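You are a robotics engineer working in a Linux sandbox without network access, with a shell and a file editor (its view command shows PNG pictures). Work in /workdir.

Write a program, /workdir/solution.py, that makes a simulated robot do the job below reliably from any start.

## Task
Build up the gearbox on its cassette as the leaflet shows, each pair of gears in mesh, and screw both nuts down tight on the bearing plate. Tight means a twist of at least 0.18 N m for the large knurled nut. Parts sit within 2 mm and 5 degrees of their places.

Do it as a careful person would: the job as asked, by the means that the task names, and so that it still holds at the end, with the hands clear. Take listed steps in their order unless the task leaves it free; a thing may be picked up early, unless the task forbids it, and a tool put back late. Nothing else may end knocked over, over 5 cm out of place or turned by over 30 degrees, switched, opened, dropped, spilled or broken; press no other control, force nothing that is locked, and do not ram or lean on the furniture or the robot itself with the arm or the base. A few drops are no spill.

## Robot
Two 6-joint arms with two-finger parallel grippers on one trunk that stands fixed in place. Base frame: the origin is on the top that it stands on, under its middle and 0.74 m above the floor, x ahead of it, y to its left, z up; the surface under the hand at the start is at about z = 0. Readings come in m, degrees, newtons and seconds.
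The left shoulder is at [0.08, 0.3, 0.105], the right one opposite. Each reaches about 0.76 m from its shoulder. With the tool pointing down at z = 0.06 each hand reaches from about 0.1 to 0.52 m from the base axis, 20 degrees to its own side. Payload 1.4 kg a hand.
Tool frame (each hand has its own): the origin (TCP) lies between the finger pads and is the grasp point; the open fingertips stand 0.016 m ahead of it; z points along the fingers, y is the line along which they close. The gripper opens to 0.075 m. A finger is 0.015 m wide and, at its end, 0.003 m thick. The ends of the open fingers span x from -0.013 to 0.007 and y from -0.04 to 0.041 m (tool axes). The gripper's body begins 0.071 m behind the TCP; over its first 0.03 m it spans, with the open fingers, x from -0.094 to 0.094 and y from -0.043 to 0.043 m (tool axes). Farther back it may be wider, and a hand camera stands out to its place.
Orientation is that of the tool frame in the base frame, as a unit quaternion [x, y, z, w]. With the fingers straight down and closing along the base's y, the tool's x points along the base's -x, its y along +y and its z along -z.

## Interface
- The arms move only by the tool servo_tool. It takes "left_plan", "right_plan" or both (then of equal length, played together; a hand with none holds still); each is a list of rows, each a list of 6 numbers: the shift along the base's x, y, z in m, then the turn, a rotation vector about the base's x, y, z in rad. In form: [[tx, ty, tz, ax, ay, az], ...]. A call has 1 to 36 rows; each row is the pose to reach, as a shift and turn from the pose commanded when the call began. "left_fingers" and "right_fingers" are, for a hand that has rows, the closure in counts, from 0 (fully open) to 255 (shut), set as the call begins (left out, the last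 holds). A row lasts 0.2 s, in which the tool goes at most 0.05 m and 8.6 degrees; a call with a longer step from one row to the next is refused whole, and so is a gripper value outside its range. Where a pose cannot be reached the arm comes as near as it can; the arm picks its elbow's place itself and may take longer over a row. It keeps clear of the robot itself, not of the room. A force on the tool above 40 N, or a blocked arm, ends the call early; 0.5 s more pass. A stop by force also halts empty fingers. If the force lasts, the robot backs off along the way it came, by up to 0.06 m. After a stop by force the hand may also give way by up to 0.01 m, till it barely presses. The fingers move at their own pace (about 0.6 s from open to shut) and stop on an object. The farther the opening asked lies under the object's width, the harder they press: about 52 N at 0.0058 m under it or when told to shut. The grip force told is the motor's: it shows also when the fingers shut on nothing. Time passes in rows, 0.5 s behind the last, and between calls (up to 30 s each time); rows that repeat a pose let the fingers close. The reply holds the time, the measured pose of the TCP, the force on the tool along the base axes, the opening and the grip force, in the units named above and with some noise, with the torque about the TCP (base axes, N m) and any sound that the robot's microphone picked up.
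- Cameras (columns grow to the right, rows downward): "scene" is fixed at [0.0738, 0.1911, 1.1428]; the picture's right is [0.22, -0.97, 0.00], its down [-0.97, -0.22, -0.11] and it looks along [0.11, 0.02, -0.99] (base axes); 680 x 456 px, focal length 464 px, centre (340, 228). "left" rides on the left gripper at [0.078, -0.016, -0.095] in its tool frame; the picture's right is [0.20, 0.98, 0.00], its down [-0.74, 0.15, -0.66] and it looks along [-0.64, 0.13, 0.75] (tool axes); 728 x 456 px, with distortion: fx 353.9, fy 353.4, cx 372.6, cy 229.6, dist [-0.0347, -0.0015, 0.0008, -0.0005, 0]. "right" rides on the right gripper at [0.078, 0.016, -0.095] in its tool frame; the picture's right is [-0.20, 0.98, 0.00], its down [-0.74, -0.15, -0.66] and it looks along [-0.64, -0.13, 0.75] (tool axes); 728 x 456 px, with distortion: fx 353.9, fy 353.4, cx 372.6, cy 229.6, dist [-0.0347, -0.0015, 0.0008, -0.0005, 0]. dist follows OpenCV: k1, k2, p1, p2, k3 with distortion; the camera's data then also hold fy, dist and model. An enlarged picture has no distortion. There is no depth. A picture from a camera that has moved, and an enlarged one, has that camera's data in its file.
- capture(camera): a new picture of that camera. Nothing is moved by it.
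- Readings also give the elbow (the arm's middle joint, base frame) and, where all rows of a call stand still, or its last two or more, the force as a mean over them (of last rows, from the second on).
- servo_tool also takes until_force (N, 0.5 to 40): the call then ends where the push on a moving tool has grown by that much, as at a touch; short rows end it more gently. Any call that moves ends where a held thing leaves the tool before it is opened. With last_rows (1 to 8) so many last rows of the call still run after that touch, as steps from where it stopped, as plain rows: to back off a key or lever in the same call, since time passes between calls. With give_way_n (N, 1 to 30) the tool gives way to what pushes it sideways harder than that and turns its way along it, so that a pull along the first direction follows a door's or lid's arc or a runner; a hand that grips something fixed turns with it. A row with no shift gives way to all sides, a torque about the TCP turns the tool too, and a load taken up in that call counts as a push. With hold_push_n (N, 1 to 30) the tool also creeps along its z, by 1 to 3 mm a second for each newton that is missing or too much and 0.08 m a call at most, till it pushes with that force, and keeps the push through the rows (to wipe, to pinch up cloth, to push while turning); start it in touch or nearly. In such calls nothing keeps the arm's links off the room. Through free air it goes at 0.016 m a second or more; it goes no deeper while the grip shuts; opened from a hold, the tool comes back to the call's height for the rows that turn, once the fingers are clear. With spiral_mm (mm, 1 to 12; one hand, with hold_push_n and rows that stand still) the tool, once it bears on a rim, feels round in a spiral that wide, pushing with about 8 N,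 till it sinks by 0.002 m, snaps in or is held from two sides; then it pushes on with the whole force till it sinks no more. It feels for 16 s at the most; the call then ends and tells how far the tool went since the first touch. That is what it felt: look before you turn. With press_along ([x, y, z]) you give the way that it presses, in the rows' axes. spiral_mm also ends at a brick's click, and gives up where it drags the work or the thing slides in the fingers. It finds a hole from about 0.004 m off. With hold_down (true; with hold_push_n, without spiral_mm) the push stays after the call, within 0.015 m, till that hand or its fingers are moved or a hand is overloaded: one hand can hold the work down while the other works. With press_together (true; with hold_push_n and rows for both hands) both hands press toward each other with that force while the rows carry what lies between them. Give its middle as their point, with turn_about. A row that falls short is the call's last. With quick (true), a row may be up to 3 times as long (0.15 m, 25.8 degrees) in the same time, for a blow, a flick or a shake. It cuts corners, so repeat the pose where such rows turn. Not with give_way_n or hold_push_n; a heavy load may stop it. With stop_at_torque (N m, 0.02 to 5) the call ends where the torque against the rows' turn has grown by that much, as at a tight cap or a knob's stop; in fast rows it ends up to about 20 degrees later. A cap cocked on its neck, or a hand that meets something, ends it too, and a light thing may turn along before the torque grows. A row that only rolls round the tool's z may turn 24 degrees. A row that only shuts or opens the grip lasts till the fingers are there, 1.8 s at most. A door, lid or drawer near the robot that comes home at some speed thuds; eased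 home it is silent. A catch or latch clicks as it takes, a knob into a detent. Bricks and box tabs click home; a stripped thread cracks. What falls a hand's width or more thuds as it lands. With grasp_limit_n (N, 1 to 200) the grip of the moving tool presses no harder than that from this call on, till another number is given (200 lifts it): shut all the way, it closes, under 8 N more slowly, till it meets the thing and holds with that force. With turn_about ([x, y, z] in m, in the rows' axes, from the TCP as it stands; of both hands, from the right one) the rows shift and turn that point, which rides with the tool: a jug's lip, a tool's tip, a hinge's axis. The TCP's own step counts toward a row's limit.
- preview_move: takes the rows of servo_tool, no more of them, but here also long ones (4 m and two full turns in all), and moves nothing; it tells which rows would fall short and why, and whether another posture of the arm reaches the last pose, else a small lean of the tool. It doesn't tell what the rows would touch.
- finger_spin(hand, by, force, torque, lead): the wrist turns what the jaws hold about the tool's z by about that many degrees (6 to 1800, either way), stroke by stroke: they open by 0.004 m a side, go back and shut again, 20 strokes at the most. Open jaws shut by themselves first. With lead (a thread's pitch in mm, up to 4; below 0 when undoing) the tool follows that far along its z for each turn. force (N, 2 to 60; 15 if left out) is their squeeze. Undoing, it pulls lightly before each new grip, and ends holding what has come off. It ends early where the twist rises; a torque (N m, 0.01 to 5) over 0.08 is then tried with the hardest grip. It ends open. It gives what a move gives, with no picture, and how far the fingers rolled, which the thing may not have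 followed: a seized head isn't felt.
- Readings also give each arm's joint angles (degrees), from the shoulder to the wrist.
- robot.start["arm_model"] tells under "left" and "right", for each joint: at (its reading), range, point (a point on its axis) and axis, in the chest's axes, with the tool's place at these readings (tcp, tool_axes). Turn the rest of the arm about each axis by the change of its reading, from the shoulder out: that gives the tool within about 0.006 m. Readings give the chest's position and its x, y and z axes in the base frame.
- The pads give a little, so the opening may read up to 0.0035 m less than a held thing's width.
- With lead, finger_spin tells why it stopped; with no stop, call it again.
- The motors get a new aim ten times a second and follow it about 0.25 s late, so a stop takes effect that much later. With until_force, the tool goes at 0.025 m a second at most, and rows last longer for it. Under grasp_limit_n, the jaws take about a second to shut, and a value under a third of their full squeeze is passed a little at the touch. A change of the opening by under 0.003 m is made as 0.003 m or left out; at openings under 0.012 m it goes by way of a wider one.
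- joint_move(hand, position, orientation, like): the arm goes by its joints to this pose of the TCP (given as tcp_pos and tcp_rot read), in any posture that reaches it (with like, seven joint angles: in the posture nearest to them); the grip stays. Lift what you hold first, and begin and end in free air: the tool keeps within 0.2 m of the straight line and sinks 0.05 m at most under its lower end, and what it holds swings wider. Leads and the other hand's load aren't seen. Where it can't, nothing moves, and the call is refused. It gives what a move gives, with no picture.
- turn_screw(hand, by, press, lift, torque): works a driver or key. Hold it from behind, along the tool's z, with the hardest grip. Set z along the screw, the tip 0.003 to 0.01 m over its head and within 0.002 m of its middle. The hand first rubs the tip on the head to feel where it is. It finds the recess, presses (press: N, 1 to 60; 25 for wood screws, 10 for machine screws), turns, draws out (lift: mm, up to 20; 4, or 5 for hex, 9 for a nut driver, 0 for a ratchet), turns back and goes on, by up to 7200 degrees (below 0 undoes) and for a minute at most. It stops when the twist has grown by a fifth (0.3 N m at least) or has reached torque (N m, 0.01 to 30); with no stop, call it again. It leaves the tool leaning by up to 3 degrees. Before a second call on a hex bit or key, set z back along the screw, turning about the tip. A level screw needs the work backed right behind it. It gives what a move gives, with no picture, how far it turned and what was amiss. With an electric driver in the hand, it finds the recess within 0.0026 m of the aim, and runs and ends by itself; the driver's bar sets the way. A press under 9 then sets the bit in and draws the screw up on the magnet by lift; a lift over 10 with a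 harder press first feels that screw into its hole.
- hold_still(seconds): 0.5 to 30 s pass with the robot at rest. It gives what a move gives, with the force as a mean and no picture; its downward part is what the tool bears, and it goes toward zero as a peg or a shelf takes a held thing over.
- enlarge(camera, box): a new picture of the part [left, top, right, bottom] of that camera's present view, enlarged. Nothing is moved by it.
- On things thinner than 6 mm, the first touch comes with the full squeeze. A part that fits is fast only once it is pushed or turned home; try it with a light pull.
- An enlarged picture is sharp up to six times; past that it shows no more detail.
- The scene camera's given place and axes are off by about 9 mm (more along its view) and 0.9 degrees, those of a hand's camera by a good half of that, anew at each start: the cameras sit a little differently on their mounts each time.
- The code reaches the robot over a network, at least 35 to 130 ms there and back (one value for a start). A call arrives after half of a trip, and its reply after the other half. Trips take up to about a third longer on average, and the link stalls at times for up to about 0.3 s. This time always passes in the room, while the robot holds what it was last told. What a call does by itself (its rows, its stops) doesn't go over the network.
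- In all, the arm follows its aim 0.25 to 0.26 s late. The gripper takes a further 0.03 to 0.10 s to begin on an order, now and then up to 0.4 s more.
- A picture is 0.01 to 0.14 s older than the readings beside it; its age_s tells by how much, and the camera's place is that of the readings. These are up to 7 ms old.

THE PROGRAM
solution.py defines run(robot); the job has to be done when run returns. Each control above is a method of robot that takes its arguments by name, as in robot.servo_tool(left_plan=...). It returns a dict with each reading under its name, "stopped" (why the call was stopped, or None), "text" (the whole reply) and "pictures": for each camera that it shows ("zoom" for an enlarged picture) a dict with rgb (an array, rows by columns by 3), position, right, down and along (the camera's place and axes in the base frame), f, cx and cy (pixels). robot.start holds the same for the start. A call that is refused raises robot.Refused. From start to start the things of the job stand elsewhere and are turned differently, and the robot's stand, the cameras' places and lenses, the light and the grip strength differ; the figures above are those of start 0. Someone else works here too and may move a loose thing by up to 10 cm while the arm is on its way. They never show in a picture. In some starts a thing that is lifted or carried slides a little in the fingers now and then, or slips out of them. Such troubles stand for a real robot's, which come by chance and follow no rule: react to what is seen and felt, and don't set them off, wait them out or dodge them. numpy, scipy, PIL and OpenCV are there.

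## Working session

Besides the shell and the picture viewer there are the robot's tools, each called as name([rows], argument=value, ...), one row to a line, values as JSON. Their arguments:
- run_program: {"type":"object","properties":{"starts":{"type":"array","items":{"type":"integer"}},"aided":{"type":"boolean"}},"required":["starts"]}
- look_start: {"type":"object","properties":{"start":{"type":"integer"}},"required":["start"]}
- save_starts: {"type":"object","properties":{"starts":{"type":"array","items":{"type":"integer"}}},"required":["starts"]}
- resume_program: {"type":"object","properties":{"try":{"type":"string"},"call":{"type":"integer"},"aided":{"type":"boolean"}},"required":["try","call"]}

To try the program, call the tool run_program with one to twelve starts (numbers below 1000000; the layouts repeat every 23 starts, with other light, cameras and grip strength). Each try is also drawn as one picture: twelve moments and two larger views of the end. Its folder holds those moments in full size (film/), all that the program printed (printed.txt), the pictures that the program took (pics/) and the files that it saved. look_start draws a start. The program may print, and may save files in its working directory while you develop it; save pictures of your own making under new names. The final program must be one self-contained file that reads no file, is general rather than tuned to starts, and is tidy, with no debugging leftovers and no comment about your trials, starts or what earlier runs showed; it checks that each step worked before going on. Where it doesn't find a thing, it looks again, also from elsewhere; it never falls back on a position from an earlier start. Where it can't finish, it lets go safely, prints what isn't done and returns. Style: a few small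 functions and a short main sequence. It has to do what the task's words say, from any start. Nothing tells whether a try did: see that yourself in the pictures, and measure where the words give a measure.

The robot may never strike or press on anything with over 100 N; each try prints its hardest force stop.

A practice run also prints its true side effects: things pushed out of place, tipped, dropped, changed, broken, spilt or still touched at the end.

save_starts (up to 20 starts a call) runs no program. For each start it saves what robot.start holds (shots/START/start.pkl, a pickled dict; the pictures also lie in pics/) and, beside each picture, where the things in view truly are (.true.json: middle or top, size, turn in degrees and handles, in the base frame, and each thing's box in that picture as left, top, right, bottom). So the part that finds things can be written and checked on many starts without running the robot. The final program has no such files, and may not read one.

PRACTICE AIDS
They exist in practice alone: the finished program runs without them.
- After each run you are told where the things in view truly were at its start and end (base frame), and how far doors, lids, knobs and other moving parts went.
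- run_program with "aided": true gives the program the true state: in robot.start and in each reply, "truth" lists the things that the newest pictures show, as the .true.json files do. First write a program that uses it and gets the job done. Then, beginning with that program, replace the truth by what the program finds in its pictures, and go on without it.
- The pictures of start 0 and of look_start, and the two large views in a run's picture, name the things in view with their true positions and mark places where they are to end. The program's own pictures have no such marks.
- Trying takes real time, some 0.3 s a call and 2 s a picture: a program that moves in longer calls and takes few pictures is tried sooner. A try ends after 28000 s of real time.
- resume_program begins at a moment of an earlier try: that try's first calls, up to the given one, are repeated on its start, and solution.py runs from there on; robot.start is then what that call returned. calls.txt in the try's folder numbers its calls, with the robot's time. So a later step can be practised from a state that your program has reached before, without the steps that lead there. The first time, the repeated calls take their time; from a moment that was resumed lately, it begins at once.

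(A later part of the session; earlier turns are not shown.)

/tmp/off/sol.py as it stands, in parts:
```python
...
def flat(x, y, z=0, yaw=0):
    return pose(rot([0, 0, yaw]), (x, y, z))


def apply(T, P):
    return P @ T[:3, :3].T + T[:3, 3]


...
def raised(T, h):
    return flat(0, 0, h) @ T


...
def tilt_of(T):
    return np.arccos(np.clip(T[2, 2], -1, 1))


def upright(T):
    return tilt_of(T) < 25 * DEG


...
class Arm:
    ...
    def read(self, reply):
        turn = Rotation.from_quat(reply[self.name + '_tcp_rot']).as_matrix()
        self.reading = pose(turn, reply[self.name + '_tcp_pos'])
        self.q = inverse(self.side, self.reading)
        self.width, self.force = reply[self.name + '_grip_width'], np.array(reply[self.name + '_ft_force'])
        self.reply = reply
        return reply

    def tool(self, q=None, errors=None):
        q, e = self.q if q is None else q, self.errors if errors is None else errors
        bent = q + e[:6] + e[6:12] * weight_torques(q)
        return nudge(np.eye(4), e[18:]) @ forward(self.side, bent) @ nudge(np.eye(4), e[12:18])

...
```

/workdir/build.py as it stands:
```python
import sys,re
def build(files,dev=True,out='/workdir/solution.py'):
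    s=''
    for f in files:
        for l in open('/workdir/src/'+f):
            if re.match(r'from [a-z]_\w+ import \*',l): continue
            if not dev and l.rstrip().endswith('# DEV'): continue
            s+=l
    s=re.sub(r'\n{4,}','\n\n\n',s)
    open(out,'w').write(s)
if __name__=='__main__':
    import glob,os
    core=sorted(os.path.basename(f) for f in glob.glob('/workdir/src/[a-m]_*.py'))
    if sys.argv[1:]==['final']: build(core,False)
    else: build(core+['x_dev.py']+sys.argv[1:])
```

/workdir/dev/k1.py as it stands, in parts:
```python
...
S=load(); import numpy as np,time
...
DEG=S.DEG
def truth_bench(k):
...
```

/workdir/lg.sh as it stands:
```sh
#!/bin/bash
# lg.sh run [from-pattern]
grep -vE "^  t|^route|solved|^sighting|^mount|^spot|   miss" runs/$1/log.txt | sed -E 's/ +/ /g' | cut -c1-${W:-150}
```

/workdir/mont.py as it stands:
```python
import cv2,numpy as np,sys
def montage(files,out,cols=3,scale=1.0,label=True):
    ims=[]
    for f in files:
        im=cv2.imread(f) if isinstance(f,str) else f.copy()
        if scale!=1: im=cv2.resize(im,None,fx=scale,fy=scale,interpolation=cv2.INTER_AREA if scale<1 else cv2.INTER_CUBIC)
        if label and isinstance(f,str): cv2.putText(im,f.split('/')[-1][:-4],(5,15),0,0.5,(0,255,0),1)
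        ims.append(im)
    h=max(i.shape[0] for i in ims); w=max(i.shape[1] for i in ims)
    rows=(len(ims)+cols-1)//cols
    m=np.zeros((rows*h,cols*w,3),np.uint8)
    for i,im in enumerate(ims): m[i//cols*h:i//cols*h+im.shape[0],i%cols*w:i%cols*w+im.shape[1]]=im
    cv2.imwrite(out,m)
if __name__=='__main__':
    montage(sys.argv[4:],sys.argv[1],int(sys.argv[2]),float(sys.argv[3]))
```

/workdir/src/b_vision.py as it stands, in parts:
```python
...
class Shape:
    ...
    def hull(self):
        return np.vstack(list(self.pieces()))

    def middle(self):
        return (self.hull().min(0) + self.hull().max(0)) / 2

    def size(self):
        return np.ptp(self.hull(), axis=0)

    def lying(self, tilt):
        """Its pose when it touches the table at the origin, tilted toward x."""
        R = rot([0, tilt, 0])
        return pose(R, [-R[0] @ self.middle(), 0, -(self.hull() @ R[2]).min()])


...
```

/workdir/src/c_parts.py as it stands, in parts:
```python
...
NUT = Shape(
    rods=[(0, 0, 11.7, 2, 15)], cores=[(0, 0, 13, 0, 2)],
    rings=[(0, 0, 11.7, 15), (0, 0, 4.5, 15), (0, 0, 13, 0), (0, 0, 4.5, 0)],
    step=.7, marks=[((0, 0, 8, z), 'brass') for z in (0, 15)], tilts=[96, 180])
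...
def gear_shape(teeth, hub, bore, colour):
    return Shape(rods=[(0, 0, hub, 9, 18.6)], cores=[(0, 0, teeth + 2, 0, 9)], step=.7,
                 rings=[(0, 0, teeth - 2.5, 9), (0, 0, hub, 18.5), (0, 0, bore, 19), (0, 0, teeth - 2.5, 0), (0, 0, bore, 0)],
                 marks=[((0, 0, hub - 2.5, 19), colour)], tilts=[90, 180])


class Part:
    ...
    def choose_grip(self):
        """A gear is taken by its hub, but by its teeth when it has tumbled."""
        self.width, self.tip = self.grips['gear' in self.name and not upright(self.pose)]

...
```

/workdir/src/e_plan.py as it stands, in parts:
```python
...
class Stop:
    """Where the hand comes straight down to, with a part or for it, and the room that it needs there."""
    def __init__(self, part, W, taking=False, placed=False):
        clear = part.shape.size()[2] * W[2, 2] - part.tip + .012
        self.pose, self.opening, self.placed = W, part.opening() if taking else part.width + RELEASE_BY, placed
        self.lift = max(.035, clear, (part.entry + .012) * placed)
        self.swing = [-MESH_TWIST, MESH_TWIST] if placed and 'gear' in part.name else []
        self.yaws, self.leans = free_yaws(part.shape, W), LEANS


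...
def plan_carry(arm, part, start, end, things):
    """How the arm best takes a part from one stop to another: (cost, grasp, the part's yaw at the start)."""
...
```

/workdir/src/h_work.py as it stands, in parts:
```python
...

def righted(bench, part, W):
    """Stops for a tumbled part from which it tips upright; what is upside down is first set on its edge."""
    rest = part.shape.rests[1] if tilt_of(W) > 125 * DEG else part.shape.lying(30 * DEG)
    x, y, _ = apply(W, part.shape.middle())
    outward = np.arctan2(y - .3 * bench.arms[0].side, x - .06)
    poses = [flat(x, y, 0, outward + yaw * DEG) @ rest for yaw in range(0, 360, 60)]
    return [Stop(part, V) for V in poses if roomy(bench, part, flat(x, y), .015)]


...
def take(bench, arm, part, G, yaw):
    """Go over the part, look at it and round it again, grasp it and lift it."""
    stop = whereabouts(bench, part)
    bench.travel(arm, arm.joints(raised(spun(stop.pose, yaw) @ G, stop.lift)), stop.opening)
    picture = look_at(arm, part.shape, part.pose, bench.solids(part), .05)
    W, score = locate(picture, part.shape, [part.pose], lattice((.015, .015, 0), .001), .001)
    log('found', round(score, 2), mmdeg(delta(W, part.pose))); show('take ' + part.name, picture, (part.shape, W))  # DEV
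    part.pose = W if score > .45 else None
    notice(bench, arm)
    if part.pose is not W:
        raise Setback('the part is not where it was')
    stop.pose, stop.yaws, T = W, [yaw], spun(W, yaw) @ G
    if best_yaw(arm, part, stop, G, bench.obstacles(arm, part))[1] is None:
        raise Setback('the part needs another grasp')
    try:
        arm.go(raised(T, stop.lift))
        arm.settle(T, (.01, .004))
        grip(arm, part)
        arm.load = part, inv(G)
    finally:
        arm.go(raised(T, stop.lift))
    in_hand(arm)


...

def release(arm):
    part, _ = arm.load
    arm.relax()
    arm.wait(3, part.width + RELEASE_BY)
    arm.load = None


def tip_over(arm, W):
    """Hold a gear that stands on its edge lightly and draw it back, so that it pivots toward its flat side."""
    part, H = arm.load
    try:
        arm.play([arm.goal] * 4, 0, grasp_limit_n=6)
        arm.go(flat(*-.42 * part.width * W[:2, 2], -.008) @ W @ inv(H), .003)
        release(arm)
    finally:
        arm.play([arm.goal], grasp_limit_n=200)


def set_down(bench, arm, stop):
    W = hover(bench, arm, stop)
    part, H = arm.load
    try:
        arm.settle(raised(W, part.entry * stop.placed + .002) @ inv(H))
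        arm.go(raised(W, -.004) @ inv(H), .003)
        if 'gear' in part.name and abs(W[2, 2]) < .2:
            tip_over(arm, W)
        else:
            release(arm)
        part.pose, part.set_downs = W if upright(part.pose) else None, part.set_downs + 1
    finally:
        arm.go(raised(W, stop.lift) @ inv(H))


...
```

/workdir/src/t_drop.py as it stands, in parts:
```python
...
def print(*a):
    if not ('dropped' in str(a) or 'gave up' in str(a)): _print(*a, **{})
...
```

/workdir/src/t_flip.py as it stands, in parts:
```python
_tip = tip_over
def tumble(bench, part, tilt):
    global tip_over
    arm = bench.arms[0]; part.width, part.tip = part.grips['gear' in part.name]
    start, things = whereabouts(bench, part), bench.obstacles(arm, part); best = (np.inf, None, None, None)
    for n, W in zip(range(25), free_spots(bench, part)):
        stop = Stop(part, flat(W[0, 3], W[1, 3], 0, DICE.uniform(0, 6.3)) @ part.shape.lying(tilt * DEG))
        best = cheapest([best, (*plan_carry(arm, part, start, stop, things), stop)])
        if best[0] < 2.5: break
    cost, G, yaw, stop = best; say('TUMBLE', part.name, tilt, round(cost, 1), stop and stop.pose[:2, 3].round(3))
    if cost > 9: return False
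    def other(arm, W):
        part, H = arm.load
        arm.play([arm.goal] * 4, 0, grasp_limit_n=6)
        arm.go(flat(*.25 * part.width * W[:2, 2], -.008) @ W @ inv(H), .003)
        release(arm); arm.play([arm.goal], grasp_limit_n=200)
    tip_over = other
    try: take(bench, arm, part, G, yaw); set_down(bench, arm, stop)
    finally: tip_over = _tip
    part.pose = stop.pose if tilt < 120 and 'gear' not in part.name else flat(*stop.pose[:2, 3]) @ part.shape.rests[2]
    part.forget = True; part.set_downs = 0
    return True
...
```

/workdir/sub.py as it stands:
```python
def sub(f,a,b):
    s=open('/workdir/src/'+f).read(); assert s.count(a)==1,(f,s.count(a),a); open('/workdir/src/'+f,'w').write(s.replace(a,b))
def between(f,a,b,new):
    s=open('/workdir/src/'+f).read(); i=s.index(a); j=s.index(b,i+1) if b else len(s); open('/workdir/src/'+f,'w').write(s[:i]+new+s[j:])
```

```bash
cd /workdir; W=130 ./lg.sh 043_start5 | grep -A75 "===== red input gear" | grep -vE "^view|options" | head -48; grep -A14 -m3 "grasp_limit_n': 6" runs/043_start5/log.txt | sed -E 's/ +/ /g' | cut -c1-190 | tail -18
```

```text
===== red input gear call 338 t 399.6 cpu 90
 identified redIN 0.72 [206.84 273.9 16.1 ] -1.0
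FOUND red input gear 180
choose red input gear left cost 2.6 lean 131 [0.2 0.28]
found 0.57 [ 0.17 -0.5 4.4 -0.2 -0.09 -0. ]
 identified INPUT_SHAFT 0.7 [183.82 174.09 0.58] 1.0
 identified NUT 0.72 [148.13 245.62 1.38] 1.0
in hand 0.66 [ 0.2 -0.18 -1.09 -0.22 0.08 0. ]
in hand 0.74 [-0.04 0.14 0.08 0.02 -0.04 -0. ]
 identified redIN 0.82 [212.35 250.31 14.66] -1.0
FOUND red input gear 180
choose red input gear left cost 1.6 lean 135 [0.21 0.26]
found 0.56 [ 1.19 0.92 5.49 -0.16 -0.04 0. ]
in hand 0.64 [ 0.12 0.05 -1.76 -0.66 0.4 0. ]
in hand 0.67 [ 0.27 0.02 -0.38 0.01 0.08 -0. ]
 identified redIN 0.82 [222.37 217.16 14.75] -1.0
FOUND red input gear 180
choose red input gear left cost 3.3 lean 139 [0.22 0.23]
found 0.83 [-0.18 0.85 3.18 -0.01 0.01 0. ]
in hand 0.76 [ 0.02 0.44 -0.49 -0.1 0.01 -0. ]
in hand 0.57 [ 0.67 -0.16 -0.8 -0.07 -0.42 -0. ]
 identified redIN 0.86 [226.35 187.39 14.43] -1.0
FOUND red input gear 180
choose red input gear left cost 22.8 lean 180 [0.23 0.39]
found 0.58 [ 1.2 0.67 3.31 0.02 -0.02 0. ]
in hand 0.53 [-0.19 0.32 -1.59 0.3 -0.16 -0. ]
in hand 0.56 [ 0.01 -0.03 -0.03 0.14 -0.02 0. ]
 identified redIN 0.77 [228.28 384.58 15.21] -1.0
FOUND red input gear 180
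choose red input gear left cost 1.5 lean 135 [0.22 0.39]
found 0.63 [-0.72 3.26 5.36 0.18 -0.11 -0. ]
in hand 0.72 [-0.15 0.06 -1.97 0.02 -0.41 -0. ]
in hand 0.69 [ 0.05 -0.08 -0.14 -0.17 0.34 0. ]
 identified redIN 0.72 [254.24 368.37 15.3 ] -1.0
FOUND red input gear 180
choose red input gear left cost 54.5 lean 180 [ 0.13 -0.08]
found 0.54 [-1.01 -1.01 3.41 0.02 -0.03 0. ]
in hand 0.47 [ 0.48 0.29 0.65 -0.06 -1.29 0. ]
in hand 0.48 [-0.03 0.02 0.17 -0.17 -0.32 0. ]
 identified redIN 0.68 [129.33 -84.05 15.78] -1.0
FOUND red input gear 180
choose red input gear left cost 1.4 lean 135 [ 0.14 -0.08]
found 0.5 [ 1.78 -1.16 3.63 -0.18 -0.03 0. ]
 options [('redIN', 0, 0.29), ('yellowIN', 0, 0.28), ('INPUT_SHAFT', 0, 0.24), ('redOUT', 0, 0.24)] 63
 t284.9 l [254.04 318.84 49.61] err [-2.62 -0.9 -3.62 -0.03 0.18 -0.18] F [-1.6 -0.2 -2.1] w62.1 g 0.2 
--
 t388.3 l [350.32 341.49 44.79] err [ 1.03 0.48 4.91 0.02 -0.3 -0.14] F [-0.7 -0.1 2.7] w69.4 g 9.4 {'grasp_limit_n': 6, 'left_fingers': 255} 
 t391.0 l [332.04 364.43 33.44] err [-1. -1.77 -3.26 0.4 0.74 -0.03] F [ 0.1 -1.8 -2. ] w69.4 g 8.9 
 t391.8 l [331.46 364.45 32.45] err [-0.6 0. -1. 0.25 0.16 -0.05] F [ 0.2 0.9 -0.3] w69.4 g 9.3 relax 
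 t393.1 l [331.25 364.25 32.74] err [-0.8 -0.2 -0.7 0.14 0.17 -0.14] F [-0.7 -0.8 -0.2] w75.0 g 0.1 {'left_fingers': 0} 
 t393.9 l [331.25 364.25 32.74] err [-0.8 -0.2 -0.7 0.14 0.17 -0.14] F [-0.5 -0.6 -0.8] w75.0 g 0.0 {'grasp_limit_n': 200} 
 t395.6 l [347.02 341.41 74.86] err [-3.41 0. -6.74 0.01 0.78 -0.16] F [-0.6 0.3 -1.4] w75.0 g 0.0 
route 0 23
 t399.6 l [242.91 444.43 310.52] err [ 2.06 -0.25 -2.13 -0.23 0.13 -0.62] F [ 0.8 -0.8 -1.7] w0.0 g 40.5 {'left_fingers': 255} 
view 0 [ 73.67 -28.71 101.47 83.45 38.13 -102.52]
 options [('OUTPUT_SHAFT', 0, 0.21), ('NUT', 0, 0.19), ('INPUT_SHAFT', 0, 0.16), ('yellowIN', 0, 0.15)] 77
 options [('redOUT', 0, 0.34), ('whiteOUT', 180, 0.24), ('yellowIN', 0, 0.21), ('yellowOUT', 0, 0.21)] 78
 options [('yellowIN', 0, 0.45), ('NUT', 0, 0.42), ('BEARING', 0, 0.41), ('yellowOUT', 0, 0.4)] 79
 options [('whiteOUT', 0, 0.93), ('blueOUT', 0, 0.52), ('redOUT', 0, 0.49), ('yellowOUT', 0, 0.46)] 80
 identified whiteOUT 0.93 [339.69 351.02 -1.99] 1.0
 options [('BLOCK', 0, 0.37), ('whiteOUT', 90, 0.3), ('whiteOUT', 180, 0.28), ('blueOUT', 0, 0.24)] 81
```

```bash
cd /workdir && W=130 ./lg.sh 043_start0 | grep -A400 "===== yellow output gear" | grep -vE "^view|options|identified" | head -90; grep -E "stopped in|heard" runs/043_start0/log.txt | sed -E 's/ +/ /g' | cut -c1-250 | head
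```

```text
===== yellow output gear call 290 t 308.6 cpu 77
FOUND yellow output gear 180
choose yellow output gear left cost 2.8 lean 131 [ 0.23 -0.1 ]
found 0.56 [ 0.51 0.56 3.55 -0.2 -0.02 -0. ]
in hand 0.7 [-2.28 -0.02 -1.1 0.02 0.02 -0. ]
in hand 0.66 [ 0.16 -0.11 -0.25 0.12 -0.06 -0. ]
 rummage 0.32 tilt 151 [ 134.77 -159.21 3.98] False 91
 rummage 0.22 tilt 129 [ 212.34 -205.49 62.34] False 92
 rummage 0.38 tilt 116 [ 148.99 -131.62 61.75] False 93
 rummage 0.34 tilt 115 [ 137.01 -130.64 55.09] False 94
 rummage 0.28 tilt 29 [268.79 11.92 1.14] False 95
 rummage 0.29 tilt 109 [ 147.15 -131.19 52.92] False 96
SETBACK the left arm was stopped on its way
assembly 0.83 [-2.4 -0.02 0.29 -0.04 0.03 0.09]
seat yellow output gear 0.1 [ 0.03 -0.01 4.33 -0. 0.03 -0. ]
 rummage 0.28 tilt 28 [267.57 20.47 17.73] False 103
 rummage 0.28 tilt 25 [263.25 15.77 2.25] False 104
 rummage 0.27 tilt 28 [257.06 17.1 48.72] False 105
 rummage 0.27 tilt 29 [323.18 -47.53 4.48] False 106
 rummage 0.21 tilt 28 [301.78 -47.8 52.7 ] False 107
 rummage 0.38 tilt 159 [346.29 -98.37 56.57] False 108
 rummage 0.30 tilt 16 [306.24 124.73 20.24] False 110
 rummage 0.33 tilt 13 [293.72 116.68 58.45] True 111
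 rummage 0.28 tilt 13 [307.15 127.09 17.39] False 112
 rummage 0.30 tilt 130 [257.83 130.21 26.75] True 113
 rummage 0.30 tilt 135 [301.87 134.54 0.38] False 114
 rummage 0.32 tilt 9 [292.44 116.02 60.4 ] True 115
FOUND yellow output gear 180
choose yellow output gear left cost 6.3 lean 180 [0.23 0.35]
found 0.57 [-1.7 -1.16 1.54 -0.01 -0.01 -0. ]
in hand 0.55 [-0.83 0.21 -1.41 0.03 0.33 -0. ]
in hand 0.63 [-0.19 -0.01 0.23 0.08 -0.31 0. ]
FOUND yellow output gear 180
choose yellow output gear left cost 0.8 lean 135 [0.23 0.36]
found 0.65 [-0.2 2.64 3.37 0.06 0.01 -0. ]
in hand 0.74 [ 1.55 0.05 -1.94 0.1 -0.07 -0. ]
in hand 0.6 [-0.27 0.13 0.58 0.07 -0.51 -0. ]
FOUND yellow output gear 0
===== yellow input gear call 590 t 559.9 cpu 172
FOUND yellow input gear 180
choose yellow input gear left cost 2.8 lean 131 [0.09 0.52]
found 0.4 [14.58 14.35 0.12 -0.11 0.11 -0. ]
SETBACK the part is not where it was
FOUND yellow input gear 180
choose yellow input gear left cost 3.0 lean 135 [0.09 0.52]
found 0.4 [-2.54 4.89 3.45 -0.04 -0.06 0. ]
SETBACK the part is not where it was
FOUND yellow input gear 180
choose yellow input gear left cost 2.8 lean 135 [0.09 0.52]
found 0.42 [-2.81 5.66 3.97 -0.13 -0.08 -0. ]
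SETBACK the part is not where it was
FOUND yellow input gear 180
choose yellow input gear left cost 2.2 lean 131 [0.1 0.52]
found 0.63 [-3.69 0.01 4.52 -0.02 0. -0. ]
in hand 0.64 [ 0.65 0.12 -1.45 -0.59 -0.08 0. ]
in hand 0.65 [-0.03 -0.09 -0.1 -0.07 -0.02 0. ]
FOUND yellow input gear 180
choose yellow input gear left cost 3.0 lean 135 [0.12 0.53]
found 0.37 [15.25 15.91 -0.79 -0.09 0.04 0. ]
SETBACK the part is not where it was
FOUND yellow input gear 180
choose yellow input gear left cost 2.7 lean 131 [0.12 0.53]
found 0.41 [ 6.45 1.77 2.81 -0.04 0.01 -0. ]
SETBACK the part is not where it was
FOUND yellow input gear 180
choose yellow input gear left cost 2.8 lean 131 [0.12 0.53]
found 0.38 [-15.41 9.91 0.16 -0.05 -0.13 -0. ]
SETBACK the part is not where it was
FOUND yellow input gear 180
choose yellow input gear left cost 3.1 lean 131 [0.12 0.53]
found 0.41 [ 5.75 -0.7 3.38 0.01 0.02 -0. ]
SETBACK the part is not where it was
FOUND yellow input gear 180
choose yellow input gear left cost 3.3 lean 135 [0.13 0.53]
found 0.36 [-8.51 12.85 1.33 -0.03 -0.03 -0. ]
SETBACK the part is not where it was
FOUND yellow input gear 180
choose yellow input gear left cost 4.0 lean 135 [0.12 0.53]
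found 0.4 [-9.56 0.38 3.94 -0. -0.05 -0. ]
SETBACK the part is not where it was
STOP yellow input gear: too many tries
===== blue input gear call 798 t 802.0 cpu 256
FOUND blue input gear 180
choose blue input gear left cost 0.7 lean 135 [0.3 0.41]
found 0.66 [ 0.2 1.97 6.33 0.02 -0.03 0. ]
in hand 0.73 [ 0.12 0.07 -0.8 0.14 -0.14 -0. ]
in hand 0.7 [ 0.22 -0.03 -0.37 0.02 0.05 -0. ]
FOUND blue input gear 180
choose blue input gear left cost 0.7 lean 135 [0.32 0.4 ]
found 0.69 [ 1.13 0.4 5.82 0.01 0.01 -0. ]
 t392.5 l [275.98 11.96 303.26] err [ 15.44 55.92 32.68 34.05 -88.76 -136.38] F [ 0.8 -1.4 0. ] w0.0 g 39.7 {'left_fingers': 255} heard: thud | stopped in row 1 (left hand): the held thing left the tool; the commanded pose is now the measured one
```

```bash
cd /workdir && grep -B14 -A3 "the held thing left" runs/043_start0/log.txt | sed -E 's/ +/ /g' | cut -c1-200; grep -A100 "===== red input gear" runs/043_start5/log.txt | grep -B7 -A5 -m2 "grasp_limit_n': 6" | sed -E 's/ +/ /g' | cut -c1-170; tail -n +1 runs/043_start0/calls.txt | awk '$0 ~ /38[0-9]\.|39[0-4]\./' | head -12 | cut -c1-200
```

```text
 t362.1 l [230.38 -93.32 73.43] err [ 1.32 3.55 -5.64 0.05 0.83 0.03] F [ 3. -1.5 -1.6] w68.3 g 0.0 
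route 0 74
 t368.8 l [261.11 -0.15 201.04] err [ -0.89 2.69 -15.32 2.13 1.81 0.4 ] F [-0.2 0.1 -3.4] w13.5 g 52.2 {'left_fingers': 255} 
 t371.7 l [274.95 13.12 300.09] err [ -0.77 0.08 -14.95 2.12 2.29 0.14] F [ 0.3 -1.2 -2.1] w13.5 g 52.4 {'left_fingers': 255} 
view 0 [-61.4 -4.09 77.81 73.66 -6.49 102.85]
 options [('yellowOUT', 90, 0.32), ('yellowIN', 0, 0.29), ('INPUT_SHAFT', 0, 0.26), ('redIN', 0, 0.26)] 87
 options [('yellowOUT', 90, 0.32), ('blueOUT', 0, 0.27), ('redIN', 0, 0.27), ('blueIN', 0, 0.27)] 88
 rummage 0.32 tilt 151 [ 134.77 -159.21 3.98] False 91
 rummage 0.22 tilt 129 [ 212.34 -205.49 62.34] False 92
 rummage 0.38 tilt 116 [ 148.99 -131.62 61.75] False 93
 rummage 0.34 tilt 115 [ 137.01 -130.64 55.09] False 94
 rummage 0.28 tilt 29 [268.79 11.92 1.14] False 95
 rummage 0.29 tilt 109 [ 147.15 -131.19 52.92] False 96
route 0 74
 t392.5 l [275.98 11.96 303.26] err [ 15.44 55.92 32.68 34.05 -88.76 -136.38] F [ 0.8 -1.4 0. ] w0.0 g 39.7 {'left_fingers': 255} heard: thud | stopped in row 1 (left hand): the held thing left the to
 t393.3 l [275.88 11.86 302.96] err [-0.1 -0.1 -0.3 0.15 0.01 -0.11] F [-0.2 -0.5 0.4] w0.0 g 40.6 relax 
SETBACK the left arm was stopped on its way
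route 0 65
 t452.2 l [202.56 286.46 36.97] err [-0.55 2.59 -2.24 1.3 0.35 -0.76] F [-1.3 -0.4 0.1] w44.5 g 58.2 
 miss [ 0.12 0.64 -0.55 0.12 0.24 -0.26]
 t453.2 l [202.61 284.93 34.26] err [-0.37 1.59 -1.39 1.02 0.18 -0.55] F [-0.6 0.1 2.3] w44.5 g 59.1 
 miss [ 0.17 -0.9 0.74 -0.26 -0.1 0.17]
 t454.3 l [202.5 285.13 34.25] err [-0.6 -0.15 -0.55 0.45 0.06 -0.21] F [-0.5 -0.4 0.7] w44.5 g 58.9 
 miss [ 0.06 -0.7 0.73 -0.29 -0.08 0.26]
 t455.3 l [203.32 283.63 34.11] err [ 1.27 0.03 5.61 -0.43 0.08 -0.02] F [0.4 0.2 4. ] w44.5 g 58.9 
 t456.8 l [203.63 282.64 33.9 ] err [ 1.57 -0.97 5.44 -0.86 -0.17 0.28] F [0.4 1.6 2.6] w45.2 g 10.1 {'grasp_limit_n': 6, 'left_fingers': 255} 
 t458.8 l [196.78 295.6 33.23] err [ 1.02 -7.76 7.82 -2.85 -0.14 1.16] F [-0.2 -2. 3.8] w45.2 g 10.4 
 t459.6 l [197.57 295.08 33.93] err [ 0.8 -0.5 0.7 -0.35 -0.09 0.36] F [ 0.5 -0.9 0.5] w45.2 g 10.2 relax 
 t461.1 l [197.08 294.99 33.62] err [ 0.3 -0.6 0.4 -0.19 0.06 0.22] F [ 0. -0.3 -0.4] w52.2 g 0.1 {'left_fingers': 78} 
 t461.9 l [197.08 294.99 33.62] err [ 0.3 -0.6 0.4 -0.19 0.06 0.22] F [ 0.3 -0.6 -1.8] w52.2 g 0.1 {'grasp_limit_n': 200} 
 t463.2 l [202.26 285.4 65.81] err [-1.42 -0.63 -2.48 -0.18 0.26 -0.2 ] F [-1.3 1.2 -0.1] w52.2 g 0.0 
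--
 t518.8 l [208.75 263.37 35.32] err [-0.58 2.83 -2.35 1.32 0.45 -0.67] F [-0.5 0.5 -0.7] w44.5 g 59.1 
 miss [-0.88 0.27 -0.75 0.07 0.53 -0.24]
 t519.9 l [209.61 262.11 32.63] err [-0.25 1.8 -1.58 1.02 0.26 -0.49] F [ 0.3 -0.2 0.1] w44.5 g 59.1 
 miss [-0.02 -0.99 0.56 -0.26 -0.09 0.07]
 t520.9 l [209.61 262.22 32.63] err [-0.8 0.05 -0.9 0.41 0.38 -0.18] F [ 0. 1.8 -0.7] w44.5 g 59.2 
 miss [-0.02 -0.88 0.55 -0.35 0.04 0.19]
 t522.1 l [209.71 261.72 32.31] err [ 0.51 0.66 4.98 0.22 0.16 -0.18] F [-0.3 1.4 9.2] w44.5 g 59.0 
 t523.6 l [210.01 261.92 32.51] err [ 0.76 0.9 5.1 0.05 0.22 -0.1 ] F [ 0.5 -0.1 10. ] w45.1 g 10.0 {'grasp_limit_n': 6, 'left_fingers': 255} 
 t525.6 l [207.94 270.3 40.59] err [ 2.27 -11.04 16.54 -4.67 -0.5 1.29] F [ 1.1 -6.5 7.8] w45.2 g 9.7 
 t526.5 l [208.81 269.76 41.8 ] err [ 0.9 -0.5 1.2 -0.24 -0.4 0.18] F [-0.2 -0.6 1.7] w45.2 g 10.0 relax 
 t527.9 l [208.71 270.07 41.7 ] err [ 0.8 -0.2 1.1 -0.19 -0.25 0.29] F [0.6 0.7 0.6] w52.2 g 0.2 {'left_fingers': 78} 
 t528.7 l [208.71 270.07 41.7 ] err [ 0.8 -0.2 1.1 -0.19 -0.25 0.29] F [ 0. 1.1 -0.8] w52.2 g 0.0 {'grasp_limit_n': 200} 
 t530.0 l [208.73 262.95 64.21] err [-1.12 -0.6 -1.64 -0.53 -0.13 -0.03] F [ 0.2 -0.3 -2.7] w52.2 g 0.1 
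338 387.6 s enlarge
339 388.2 s enlarge
340 388.8 s enlarge
341 389.4 s enlarge
342 390.0 s enlarge
343 390.7 s enlarge
344 392.5 s servo_tool
345 393.3 s joint_move
2194 1380.0 s preview_move
2195 1380.5 s preview_move
2196 1380.6 s preview_move
2197 1380.9 s preview_move
```

```bash
cd /workdir && ls runs/043_start0/v*take_yellow_input* runs/043_start5/v*take_red_input* | head -20; python3 mont.py view/m.png 3 0.6 $(ls runs/043_start0/v*take_yellow_input* | sed -n '2p;3p;5p') $(ls runs/043_start5/v*take_red_input* | sed -n '2p;4p;5p')
```

```text
runs/043_start0/v009_take_yellow_input_gear.jpg
runs/043_start0/v023_take_yellow_input_gear.jpg
runs/043_start0/v024_take_yellow_input_gear.jpg
runs/043_start0/v025_take_yellow_input_gear.jpg
runs/043_start0/v026_take_yellow_input_gear.jpg
runs/043_start0/v029_take_yellow_input_gear.jpg
runs/043_start0/v030_take_yellow_input_gear.jpg
runs/043_start0/v031_take_yellow_input_gear.jpg
runs/043_start0/v032_take_yellow_input_gear.jpg
runs/043_start0/v033_take_yellow_input_gear.jpg
runs/043_start0/v034_take_yellow_input_gear.jpg
runs/043_start5/v003_take_red_input_gear.jpg
runs/043_start5/v015_take_red_input_gear.jpg
runs/043_start5/v018_take_red_input_gear.jpg
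runs/043_start5/v021_take_red_input_gear.jpg
runs/043_start5/v024_take_red_input_gear.jpg
runs/043_start5/v027_take_red_input_gear.jpg
runs/043_start5/v030_take_red_input_gear.jpg
runs/043_start5/v033_take_red_input_gear.jpg
runs/043_start5/v036_take_red_input_gear.jpg
```

View /workdir/view/m.png

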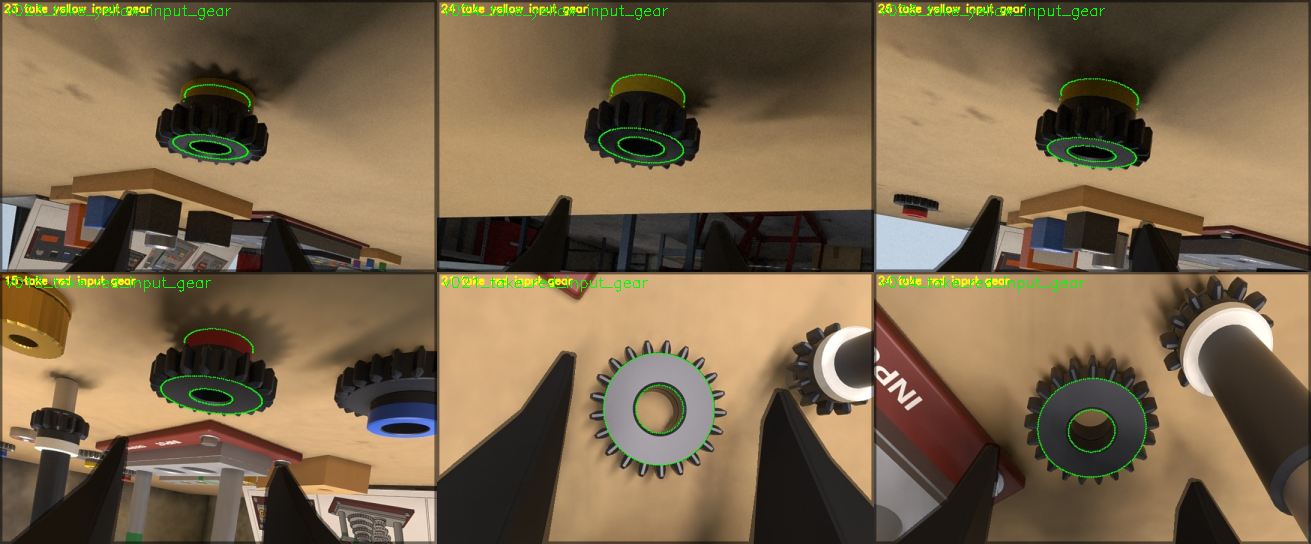

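```bash
cd /workdir && python3 - <<'E'
from sub import *
sub('c_parts.py',"(0, 0, teeth - 2.5, 0), (0, 0, bore, 0)]","(0, 0, teeth - 3, 0), (0, 0, bore + .4, 0)]")
between('h_work.py','def tip_over(','def set_down','')
sub('h_work.py','''        if 'gear' in part.name and abs(W[2, 2]) < .2:
            tip_over(arm, W)
        else:
            release(arm)
''','''        release(arm)
''')
between('h_work.py','def righted(','    outward =','''def righted(bench, part, W):
    """Stops for a tumbled part from which it tips upright; a nut that is upside down is first laid on its side."""
    rest, (x, y, _) = part.shape.lying(30 * DEG), apply(W, part.shape.middle())
    if tilt_of(W) > 135 * DEG:
        rest = part.shape.rests[1] if part.shape is NUT else raised(part.shape.lying(66 * DEG), .072 - part.width / 2)
''')
sub('h_work.py',"part.pose = W if score > .45 else None","part.pose = W if score > (.45 if upright(W) else .33) else None")
sub('e_plan.py',"clear = part.shape.size()[2] * W[2, 2] - part.tip + .012","clear = (part.shape.hull() @ W[2, :3]).max() - part.tip * W[2, 2] + .012")
s=open('src/t_flip.py').read()
s=s.replace("_tip = tip_over\n","_release = release\n").replace("global tip_over","global release")
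s=s.replace('''    def other(arm, W):
        part, H = arm.load
''','''    def other(arm):
        part, H = arm.load; W = arm.tool() @ H
        if 'gear' not in part.name: return _release(arm)
''').replace("        release(arm); arm.play","        _release(arm); arm.play").replace("tip_over = other","release = other").replace("finally: tip_over = _tip","finally: release = _release")
s=s.replace("part.grips['gear' in part.name]\n","part.grips['gear' in part.name]\n    if part.shape is NUT: part.tip = .009\n").replace("    part.forget = True;","    if part.shape is NUT: part.tip = .004\n    part.forget = True;")
open('src/t_flip.py','w').write(s)
E
cat > dev/v3.py <<'E'
from k1 import *
b=truth_bench(0); arm=b.arms[0]
things=[(S.TABLE,np.eye(4))]
for p in b.loose[4:11]:
    p.pose=S.flat(.33,.3,0)@p.shape.rests[2]; p.choose_grip(); out=[]
    for r in (.22,.3,.38):
        W=S.flat(.06+r,.3,0)@p.shape.rests[2]; start=S.Stop(p,W,taking=True)
        res=[]
        for yaw in range(0,360,60):
            stop=S.Stop(p,S.flat(.06+r,.3,.072-p.width/2,yaw*DEG)@p.shape.lying(66*DEG))
            c,G,y=S.plan_carry(arm,p,start,stop,things)
            if G is not None: res.append((round(float(c),1),yaw,round(np.arctan2(G[0,2],-G[2,2])/DEG)))
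        out.append(min(res) if res else None)
    print(p.name,round(p.width*1e3),out,flush=True)
for p in b.loose:
    p.pose=S.flat(.3,.3); p.choose_grip(); print(p.name,round(S.Stop(p,p.pose).lift,4),end='; ')
E
cd dev && time python3 v3.py
```

```text
white output gear 70 [(1.9, 60, -131), (1.7, 60, -131), (1.8, 60, -131)]
yellow output gear 62 [(1.8, 60, -131), (1.7, 60, -131), (1.8, 60, -131)]
yellow input gear 38 [(1.8, 60, -131), (1.7, 60, -131), (1.8, 60, -131)]
red output gear 54 [(1.8, 60, -131), (1.7, 60, -131), (1.8, 60, -131)]
red input gear 46 [(1.8, 60, -131), (1.7, 60, -131), (1.8, 60, -131)]
blue output gear 48 [(1.8, 60, -131), (1.7, 60, -131), (1.8, 60, -131)]
blue input gear 52 [(1.8, 60, -131), (1.7, 60, -131), (1.8, 60, -131)]
bearing 0.035; bearing 0.035; input shaft 0.0435; output shaft 0.0435; white output gear 0.035; yellow output gear 0.035; yellow input gear 0.035; red output gear 0.035; red input gear 0.035; blue output gear 0.035; blue input gear 0.035; plate 0.035; nut 0.035; nut 0.035; 
real	0m15.507s
user	0m15.325s
sys	0m0.122s
```

```bash
cd /workdir; python3 build.py t_flip.py
```

```text
(no output)
```

run_program(starts=[0,13,5,20], aided=true)

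```text
start 0: the program ran to its end; ended at 1171 s after 3289 calls; force stops 0; side effects: none; picture: runs/044_start0/film.png
truly, at the start (base frame, m): ball bearing middle [0.159, 0.415, 0.005], turned -167.0 degrees; ball bearing middle [0.274, 0.02, 0.005], turned 62.0 degrees; input shaft middle [0.365, 0.303, 0.054], turned -17.0 degrees; output shaft middle [0.446, 0.334, 0.059], turned -115.0 degrees; white banded output gear middle [0.44, 0.036, 0.01], turned -121.0 degrees; yellow banded output gear middle [0.18, -0.101, 0.01], turned 68.0 degrees; yellow banded input gear middle [0.461, 0.164, 0.01], turned -123.0 degrees; red banded output gear middle [0.383, -0.112, 0.01], turned 109.0 degrees; red banded input gear middle [0.443, 0.515, 0.01], turned -26.0 degrees; blue banded output gear middle [0.175, 0.208, 0.01], turned -126.0 degrees; bearing plate middle [0.552, -0.146, 0.006], turned -97.0 degrees; large knurled nut middle [0.371, 0.439, 0.008], turned -44.0 degrees; large knurled nut middle [0.329, -0.041, 0.008], turned 131.0 degrees; shaft block middle [0.457, 0.359, 0.012], turned -115.0 degrees; gearbox leaflet middle [0.623, 0.217, 0.133], turned -93.0 degrees; blue relay middle [0.294, 0.608, 0.022], turned -90.0 degrees
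truly, at the end (base frame, m): ball bearing middle [0.274, 0.02, 0.005], turned 62.0 degrees; input shaft middle [0.365, 0.303, 0.054], turned -17.0 degrees; output shaft middle [0.446, 0.334, 0.059], turned -115.0 degrees; white banded output gear middle [0.44, 0.036, 0.01], turned -121.0 degrees; yellow banded output gear middle [0.159, 0.486, 0.01], turned 171.0 degrees; yellow banded input gear middle [0.113, 0.124, 0.01], turned -20.0 degrees; red banded output gear middle [0.383, -0.112, 0.01], turned 109.0 degrees; red banded input gear middle [0.443, 0.515, 0.01], turned -26.0 degrees; blue banded output gear middle [0.175, 0.208, 0.01], turned -126.0 degrees; blue banded input gear middle [0.288, 0.416, 0.01], turned 171.0 degrees; bearing plate middle [0.552, -0.146, 0.006], turned -97.0 degrees; large knurled nut middle [0.371, 0.439, 0.008], turned -44.0 degrees; large knurled nut middle [0.329, -0.041, 0.008], turned 131.0 degrees
TUMBLE nut 96 inf None
TUMBLE nut 96 inf None
TUMBLE blue input gear 90 1.9 [0.34 0.37]
TUMBLE yellow output gear 90 2.1 [ 0.18 -0.13]
TUMBLE yellow input gear 90 3.1 [0.14 0.5 ]
FOUND yellow output gear 180
yellow output gear: the fingers have missed their grip; trying again
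yellow output gear: the fingers have missed their grip; trying again
FOUND yellow output gear 180
FOUND yellow output gear 0
FOUND yellow input gear 180
yellow input gear: the fingers have missed their grip; trying again
yellow input gear: the fingers have missed their grip; trying again
yellow input gear: the fingers have missed their grip; trying again
yellow input gear: the fingers have missed their grip; trying again
yellow input gear: the fingers have missed their grip; trying again
yellow input gear: the fingers have missed their grip; trying again
yellow input gear: the fingers have missed their grip; trying again
FOUND yellow input gear 180
FOUND yellow input gear 0
FOUND blue input gear 180
FOUND blue input gear 0

start 13: the program ran to its end; ended at 416 s after 295 calls; force stops 0; side effects: none; picture: runs/044_start13/film.png
truly, at the start (base frame, m): ball bearing middle [0.12, -0.091, 0.005], turned 42.0 degrees; ball bearing middle [0.369, -0.394, 0.005], turned 79.0 degrees; input shaft middle [0.222, -0.259, 0.054], turned 104.0 degrees; output shaft middle [0.415, -0.249, 0.059], turned -98.0 degrees; white banded output gear middle [0.119, -0.517, 0.01], turned 12.0 degrees; yellow banded output gear middle [0.158, -0.728, 0.01], turned 72.0 degrees; yellow banded input gear middle [0.205, -0.012, 0.01], turned -160.0 degrees; red banded input gear middle [0.368, -0.031, 0.01], turned -52.0 degrees; blue banded output gear middle [0.144, -0.199, 0.01], turned -167.0 degrees; blue banded input gear middle [0.223, -0.168, 0.01], turned -16.0 degrees; bearing plate middle [0.307, -0.624, 0.006], turned 127.0 degrees; large knurled nut middle [0.394, -0.308, 0.008], turned -73.0 degrees; large knurled nut middle [0.387, -0.453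, 0.008], turned -47.0 degrees; shaft block middle [0.418, -0.222, 0.012], turned -98.0 degrees; fuse panel leaflet middle [0.541, 0.288, 0.133], turned -90.0 degrees; gearbox leaflet middle [0.578, -0.375, 0.133], turned -88.0 degrees
truly, at the end (base frame, m): ball bearing middle [0.12, -0.091, 0.005], turned 42.0 degrees; ball bearing middle [0.369, -0.394, 0.005], turned 79.0 degrees; input shaft middle [0.222, -0.259, 0.054], turned 104.0 degrees; output shaft middle [0.415, -0.249, 0.059], turned -98.0 degrees; white banded output gear middle [0.292, -0.166, 0.01], turned -154.0 degrees; yellow banded output gear middle [0.158, -0.728, 0.01], turned 72.0 degrees; yellow banded input gear middle [0.205, -0.012, 0.01], turned -160.0 degrees; red banded output gear middle [0.151, -0.384, 0.01], turned -61.0 degrees; red banded input gear middle [0.368, -0.031, 0.01], turned -52.0 degrees; blue banded output gear middle [0.144, -0.199, 0.01], turned -167.0 degrees; blue banded input gear middle [0.086, -0.475, 0.01], turned -61.0 degrees; bearing plate middle [0.307, -0.624, 0.006], turned 127.0 degrees; large knurled nut middle [0.394, -0.308, 0.008], turned -73.0 degrees; large knurled nut middle [0.387, -0.453, 0.008], turned -47.0 degrees
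TUMBLE nut 96 inf None
TUMBLE nut 96 inf None
TUMBLE yellow input gear 90 13.1 [ 0.17 -0.29]
TUMBLE white output gear 90 2.5 [ 0.34 -0.14]
TUMBLE blue input gear 90 1.8 [ 0.16 -0.49]
FOUND white output gear 180
FOUND white output gear 0
FOUND blue input gear 180
FOUND blue input gear 0

start 5: the program ran to its end; ended at 1314 s after 4354 calls; force stops 0; side effects: none; picture: runs/044_start5/film.png
truly, at the start (base frame, m): ball bearing middle [0.202, -0.034, 0.005], turned 170.0 degrees; ball bearing middle [0.422, 0.361, 0.005], turned -72.0 degrees; output shaft middle [0.413, 0.149, 0.059], turned -72.0 degrees; white banded output gear middle [0.131, 0.087, 0.01], turned -113.0 degrees; yellow banded output gear middle [0.302, -0.087, 0.01], turned -105.0 degrees; yellow banded input gear middle [0.438, 0.46, 0.01], turned 110.0 degrees; red banded output gear middle [0.399, -0.199, 0.01], turned 15.0 degrees; red banded input gear middle [0.363, 0.277, 0.01], turned -77.0 degrees; blue banded output gear middle [0.198, -0.207, 0.01], turned -169.0 degrees; blue banded input gear middle [0.259, 0.317, 0.01], turned -72.0 degrees; bearing plate middle [0.453, -0.058, 0.006], turned 95.0 degrees; large knurled nut middle [0.428, 0.074, 0.008], turned -43.0 degrees; shaft block middle [0.405, 0.175, 0.012], turned -72.0 degrees; gearbox leaflet middle [0.602, 0.199, 0.133], turned -89.0 degrees; blue relay middle [0.294, 0.558, 0.022], turned -90.0 degrees; ignition module middle [0.377, 0.598, 0.031], turned -90.0 degrees
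truly, at the end (base frame, m): ball bearing middle [0.202, -0.034, 0.005], turned 170.0 degrees; ball bearing middle [0.422, 0.361, 0.005], turned -72.0 degrees; input shaft middle [0.178, 0.178, 0.054], turned -29.0 degrees; output shaft middle [0.413, 0.149, 0.059], turned -72.0 degrees; white banded output gear middle [0.312, 0.394, 0.01], turned -179.0 degrees; yellow banded output gear middle [0.302, -0.087, 0.01], turned -105.0 degrees; yellow banded input gear middle [0.438, 0.46, 0.01], turned 110.0 degrees; red banded output gear middle [0.399, -0.199, 0.01], turned 15.0 degrees; red banded input gear middle [0.267, 0.371, 0.01], turned 161.0 degrees; blue banded output gear middle [0.198, -0.207, 0.01], turned -169.0 degrees; blue banded input gear middle [0.268, 0.254, 0.01], turned -68.0 degrees; bearing plate middle [0.453, -0.058, 0.006], turned 95.0 degrees; large knurled nut middle [0.144, 0.247, 0.008], turned -109.0 degrees; large knurled nut middle [0.428, 0.074, 0.008], turned -43.0 degrees
TUMBLE nut 96 inf None
TUMBLE nut 96 inf None
TUMBLE red input gear 90 3.4 [0.24 0.41]
TUMBLE white output gear 90 1.7 [0.35 0.3 ]
TUMBLE blue input gear 90 3.9 [0.14 0.04]
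tumble failed the part is not where it was
FOUND white output gear 180
white output gear: the part sits badly in the fingers; trying again
FOUND white output gear 180
FOUND white output gear 0
FOUND red input gear 180
red input gear: the fingers have missed their grip; trying again
red input gear: the fingers have missed their grip; trying again
red input gear: the fingers have missed their grip; trying again
red input gear: the fingers have missed their grip; trying again
red input gear: the fingers have missed their grip; trying again
red input gear: the fingers have missed their grip; trying again
red input gear: the fingers have missed their grip; trying again
red input gear: the fingers have missed their grip; trying again
red input gear: the fingers have missed their grip; trying again
red input gear: the fingers have missed their grip; trying again
STOP red input gear: too many tries

start 20: the program ran to its end; ended at 1615 s after 4329 calls; force stops 0; side effects: none; picture: runs/044_start20/film.png
truly, at the start (base frame, m): ball bearing middle [0.354, 0.496, 0.005], turned 67.0 degrees; ball bearing middle [0.146, 0.089, 0.005], turned -94.0 degrees; input shaft middle [0.44, 0.318, 0.054], turned 131.0 degrees; output shaft middle [0.415, 0.198, 0.059], turned -102.0 degrees; white banded output gear middle [0.335, -0.114, 0.01], turned -95.0 degrees; yellow banded output gear middle [0.341, -0.283, 0.01], turned 163.0 degrees; yellow banded input gear middle [0.423, 0.408, 0.01], turned 69.0 degrees; red banded output gear middle [0.192, 0.017, 0.01], turned -43.0 degrees; red banded input gear middle [0.25, 0.255, 0.01], turned -23.0 degrees; blue banded output gear middle [0.197, -0.073, 0.01], turned -118.0 degrees; blue banded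 input gear middle [0.295, 0.331, 0.01], turned 102.0 degrees; bearing plate middle [0.452, 0.034, 0.006], turned -58.0 degrees; large knurled nut middle [0.204, 0.34, 0.008], turned 140.0 degrees; large knurled nut middle [0.196, 0.103, 0.008], turned 99.0 degrees; shaft block middle [0.42, 0.225, 0.012], turned -102.0 degrees; gearbox leaflet middle [0.631, 0.108, 0.133], turned -90.0 degrees
truly, at the end (base frame, m): ball bearing middle [0.354, 0.496, 0.005], turned 67.0 degrees; ball bearing middle [0.146, 0.089, 0.005], turned -94.0 degrees; input shaft middle [0.44, 0.318, 0.054], turned 131.0 degrees; output shaft middle [0.415, 0.198, 0.059], turned -102.0 degrees; white banded output gear middle [0.335, -0.114, 0.01], turned -95.0 degrees; yellow banded output gear middle [0.341, -0.283, 0.01], turned 163.0 degrees; yellow banded input gear middle [0.423, 0.408, 0.01], turned 69.0 degrees; red banded output gear middle [0.187, 0.495, 0.013], turned 170.0 degrees; red banded input gear middle [0.25, 0.255, 0.01], turned -23.0 degrees; blue banded output gear middle [0.197, -0.073, 0.01], turned -118.0 degrees; blue banded input gear middle [0.2, 0.452, 0.01], turned 37.0 degrees; bearing plate middle [0.452, 0.034, 0.006], turned -58.0 degrees; large knurled nut middle [0.204, 0.34, 0.008], turned 140.0 degrees; large knurled nut middle [0.196, 0.103, 0.008], turned 99.0 degrees
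TUMBLE nut 96 inf None
TUMBLE nut 96 inf None
TUMBLE red output gear 90 1.6 [0.16 0.48]
TUMBLE blue input gear 90 2.1 [0.36 0.37]
TUMBLE yellow input gear 90 27.3 [ 0.17 -0.15]
FOUND red output gear 180
FOUND red output gear 180
FOUND red output gear 180
FOUND red output gear 180
FOUND red output gear 180
red output gear: the part is not where it was; trying again
FOUND red output gear False
FOUND blue input gear 180
blue input gear: the fingers have missed their grip; trying again
blue input gear: the fingers have missed their grip; trying again
blue input gear: the fingers have missed their grip; trying again
blue input gear: the fingers have missed their grip; trying again
blue input gear: the fingers have missed their grip; trying again
blue input gear: the fingers have missed their grip; trying again
blue input gear: the fingers have missed their grip; trying again
blue input gear: the fingers have missed their grip; trying again
blue input gear: the fingers have missed their grip; trying again
blue input gear: the part is not where it was; trying again
STOP blue input gear: too many tries
```

```bash
cd /workdir; for r in 0 5 20; do grep -B4 "missed their grip" runs/044_start$r/log.txt | grep "255" | sed -E 's/ +/ /g; s/err \[[^]]*\]//' | cut -c1-100 | head -4; done;  W=130 ./lg.sh 044_start20 | grep -A75 "===== red output gear" | grep -E "choose|FOUND|identified redOUT|SETB|found" | head -30; W=130 ./lg.sh 044_start5 | grep -A175 "===== white output gear" | grep -E "choose|FOUND|SETB|found|in hand" | head -24
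```

```text
 t353.7 l [224.77 -88.6 36.95]  F [-0.2 0.8 -0.4] w0.0 g 38.9 {'left_fingers': 255} 
 t401.4 l [226.38 -90.02 35.44]  F [-0.1 0.9 -0.5] w0.0 g 28.1 {'left_fingers': 255} 
 t645.6 l [108.77 519.47 39.21]  F [0.4 0.2 0.7] w0.0 g 40.3 {'left_fingers': 255} 
 t682.6 l [110.09 520.33 39.63]  F [ 0. -0.4 0.4] w0.0 g 40.0 {'left_fingers': 255} 
 t463.8 l [262.76 374.73 37.91]  F [ 0.9 -0.1 0.3] w0.0 g 45.8 {'left_fingers': 255} 
 t523.4 l [261.09 372.64 36.89]  F [ 0.6 -0.4 0.1] w0.0 g 41.9 {'left_fingers': 255} 
 t587.9 l [261.62 373.6 37.33]  F [0.8 0.6 0.2] w0.0 g 43.3 {'left_fingers': 255} 
 t663.6 l [263.69 372.59 37.17]  F [ 0.6 0.5 -0.5] w0.0 g 45.1 {'left_fingers': 255} 
 t1118.4 l [215.14 440.36 36.1 ]  F [ 0.5 0.7 -0.3] w0.0 g 44.8 {'left_fingers': 255} 
 t1162.0 l [214.8 438.95 36.99]  F [ 0.1 1. -0.1] w0.0 g 44.4 {'left_fingers': 255} 
 t1205.5 l [215.02 440.86 36.89]  F [0. 0.4 0.5] w0.0 g 40.1 {'left_fingers': 255} 
 t1243.9 l [216.78 435.06 36.67]  F [0. 0.7 0.2] w0.0 g 40.3 {'left_fingers': 255} 
 identified redOUT 0.79 [333.26 402.92 8.42] -1.0
FOUND red output gear 180
choose red output gear left cost 5.1 lean 180 [0.24 0.48]
found 0.48 [ 0.86 -4.92 6.03 -0.02 -0.03 0. ]
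 identified redOUT 0.73 [236.46 483.74 8.04] -1.0
FOUND red output gear 180
choose red output gear left cost 7.2 lean 180 [0.24 0.47]
found 0.67 [ 3.36 -2.92 5.98 -0.01 -0.01 0. ]
 identified redOUT 0.77 [239.43 473.51 7.57] -1.0
FOUND red output gear 180
choose red output gear left cost 12.9 lean 180 [0.29 0.33]
found 0.67 [ 4.29 -3. 6.54 0.02 -0.02 -0. ]
 identified redOUT 0.81 [288.02 328.34 7.96] -1.0
FOUND red output gear 180
choose red output gear left cost 22.9 lean 180 [0.22 0.44]
found 0.72 [ 2.04 -2.8 6.26 0.02 -0.01 0. ]
FOUND white output gear 180
choose white output gear left cost 3.9 lean 138 [0.34 0.36]
found 0.83 [-1.56 2.58 -0.14 0.01 0. 0. ]
in hand 0.78 [ 0.99 -0.18 0.79 -0.07 0.38 -0. ]
SETBACK the part sits badly in the fingers
in hand 0.8 [-0.08 0.04 -0.06 -0.01 0.41 -0. ]
FOUND white output gear 180
choose white output gear left cost 3.7 lean 127 [0.34 0.37]
found 0.79 [-1.28 -1.59 -2.51 0.09 -0.09 0. ]
in hand 0.68 [-0.11 -0.38 0.12 0.1 -0.49 -0. ]
in hand 0.7 [ 0.06 0.04 -0.09 0.15 0.15 -0. ]
FOUND white output gear 0
FOUND red input gear 180
choose red input gear left cost 5.0 lean 180 [0.23 0.46]
found 0.65 [-2.31 -1.04 -1.36 -0.01 0.02 0. ]
SETBACK the fingers have missed their grip
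choose red input gear left cost 5.0 lean 180 [0.14 0.09]
found 0.51 [-0.15 -0.96 0.54 -0.03 0. 0. ]
SETBACK the fingers have missed their grip
choose red input gear left cost 5.1 lean 180 [0.2 0.45]
found 0.61 [ 0.15 1. -0.29 0. 0.02 -0. ]
SETBACK the fingers have missed their grip
choose red input gear left cost 5.3 lean 180 [0.26 0.46]
found 0.59 [ 1.17 -1.15 0.44 -0.05 0.01 0. ]
```

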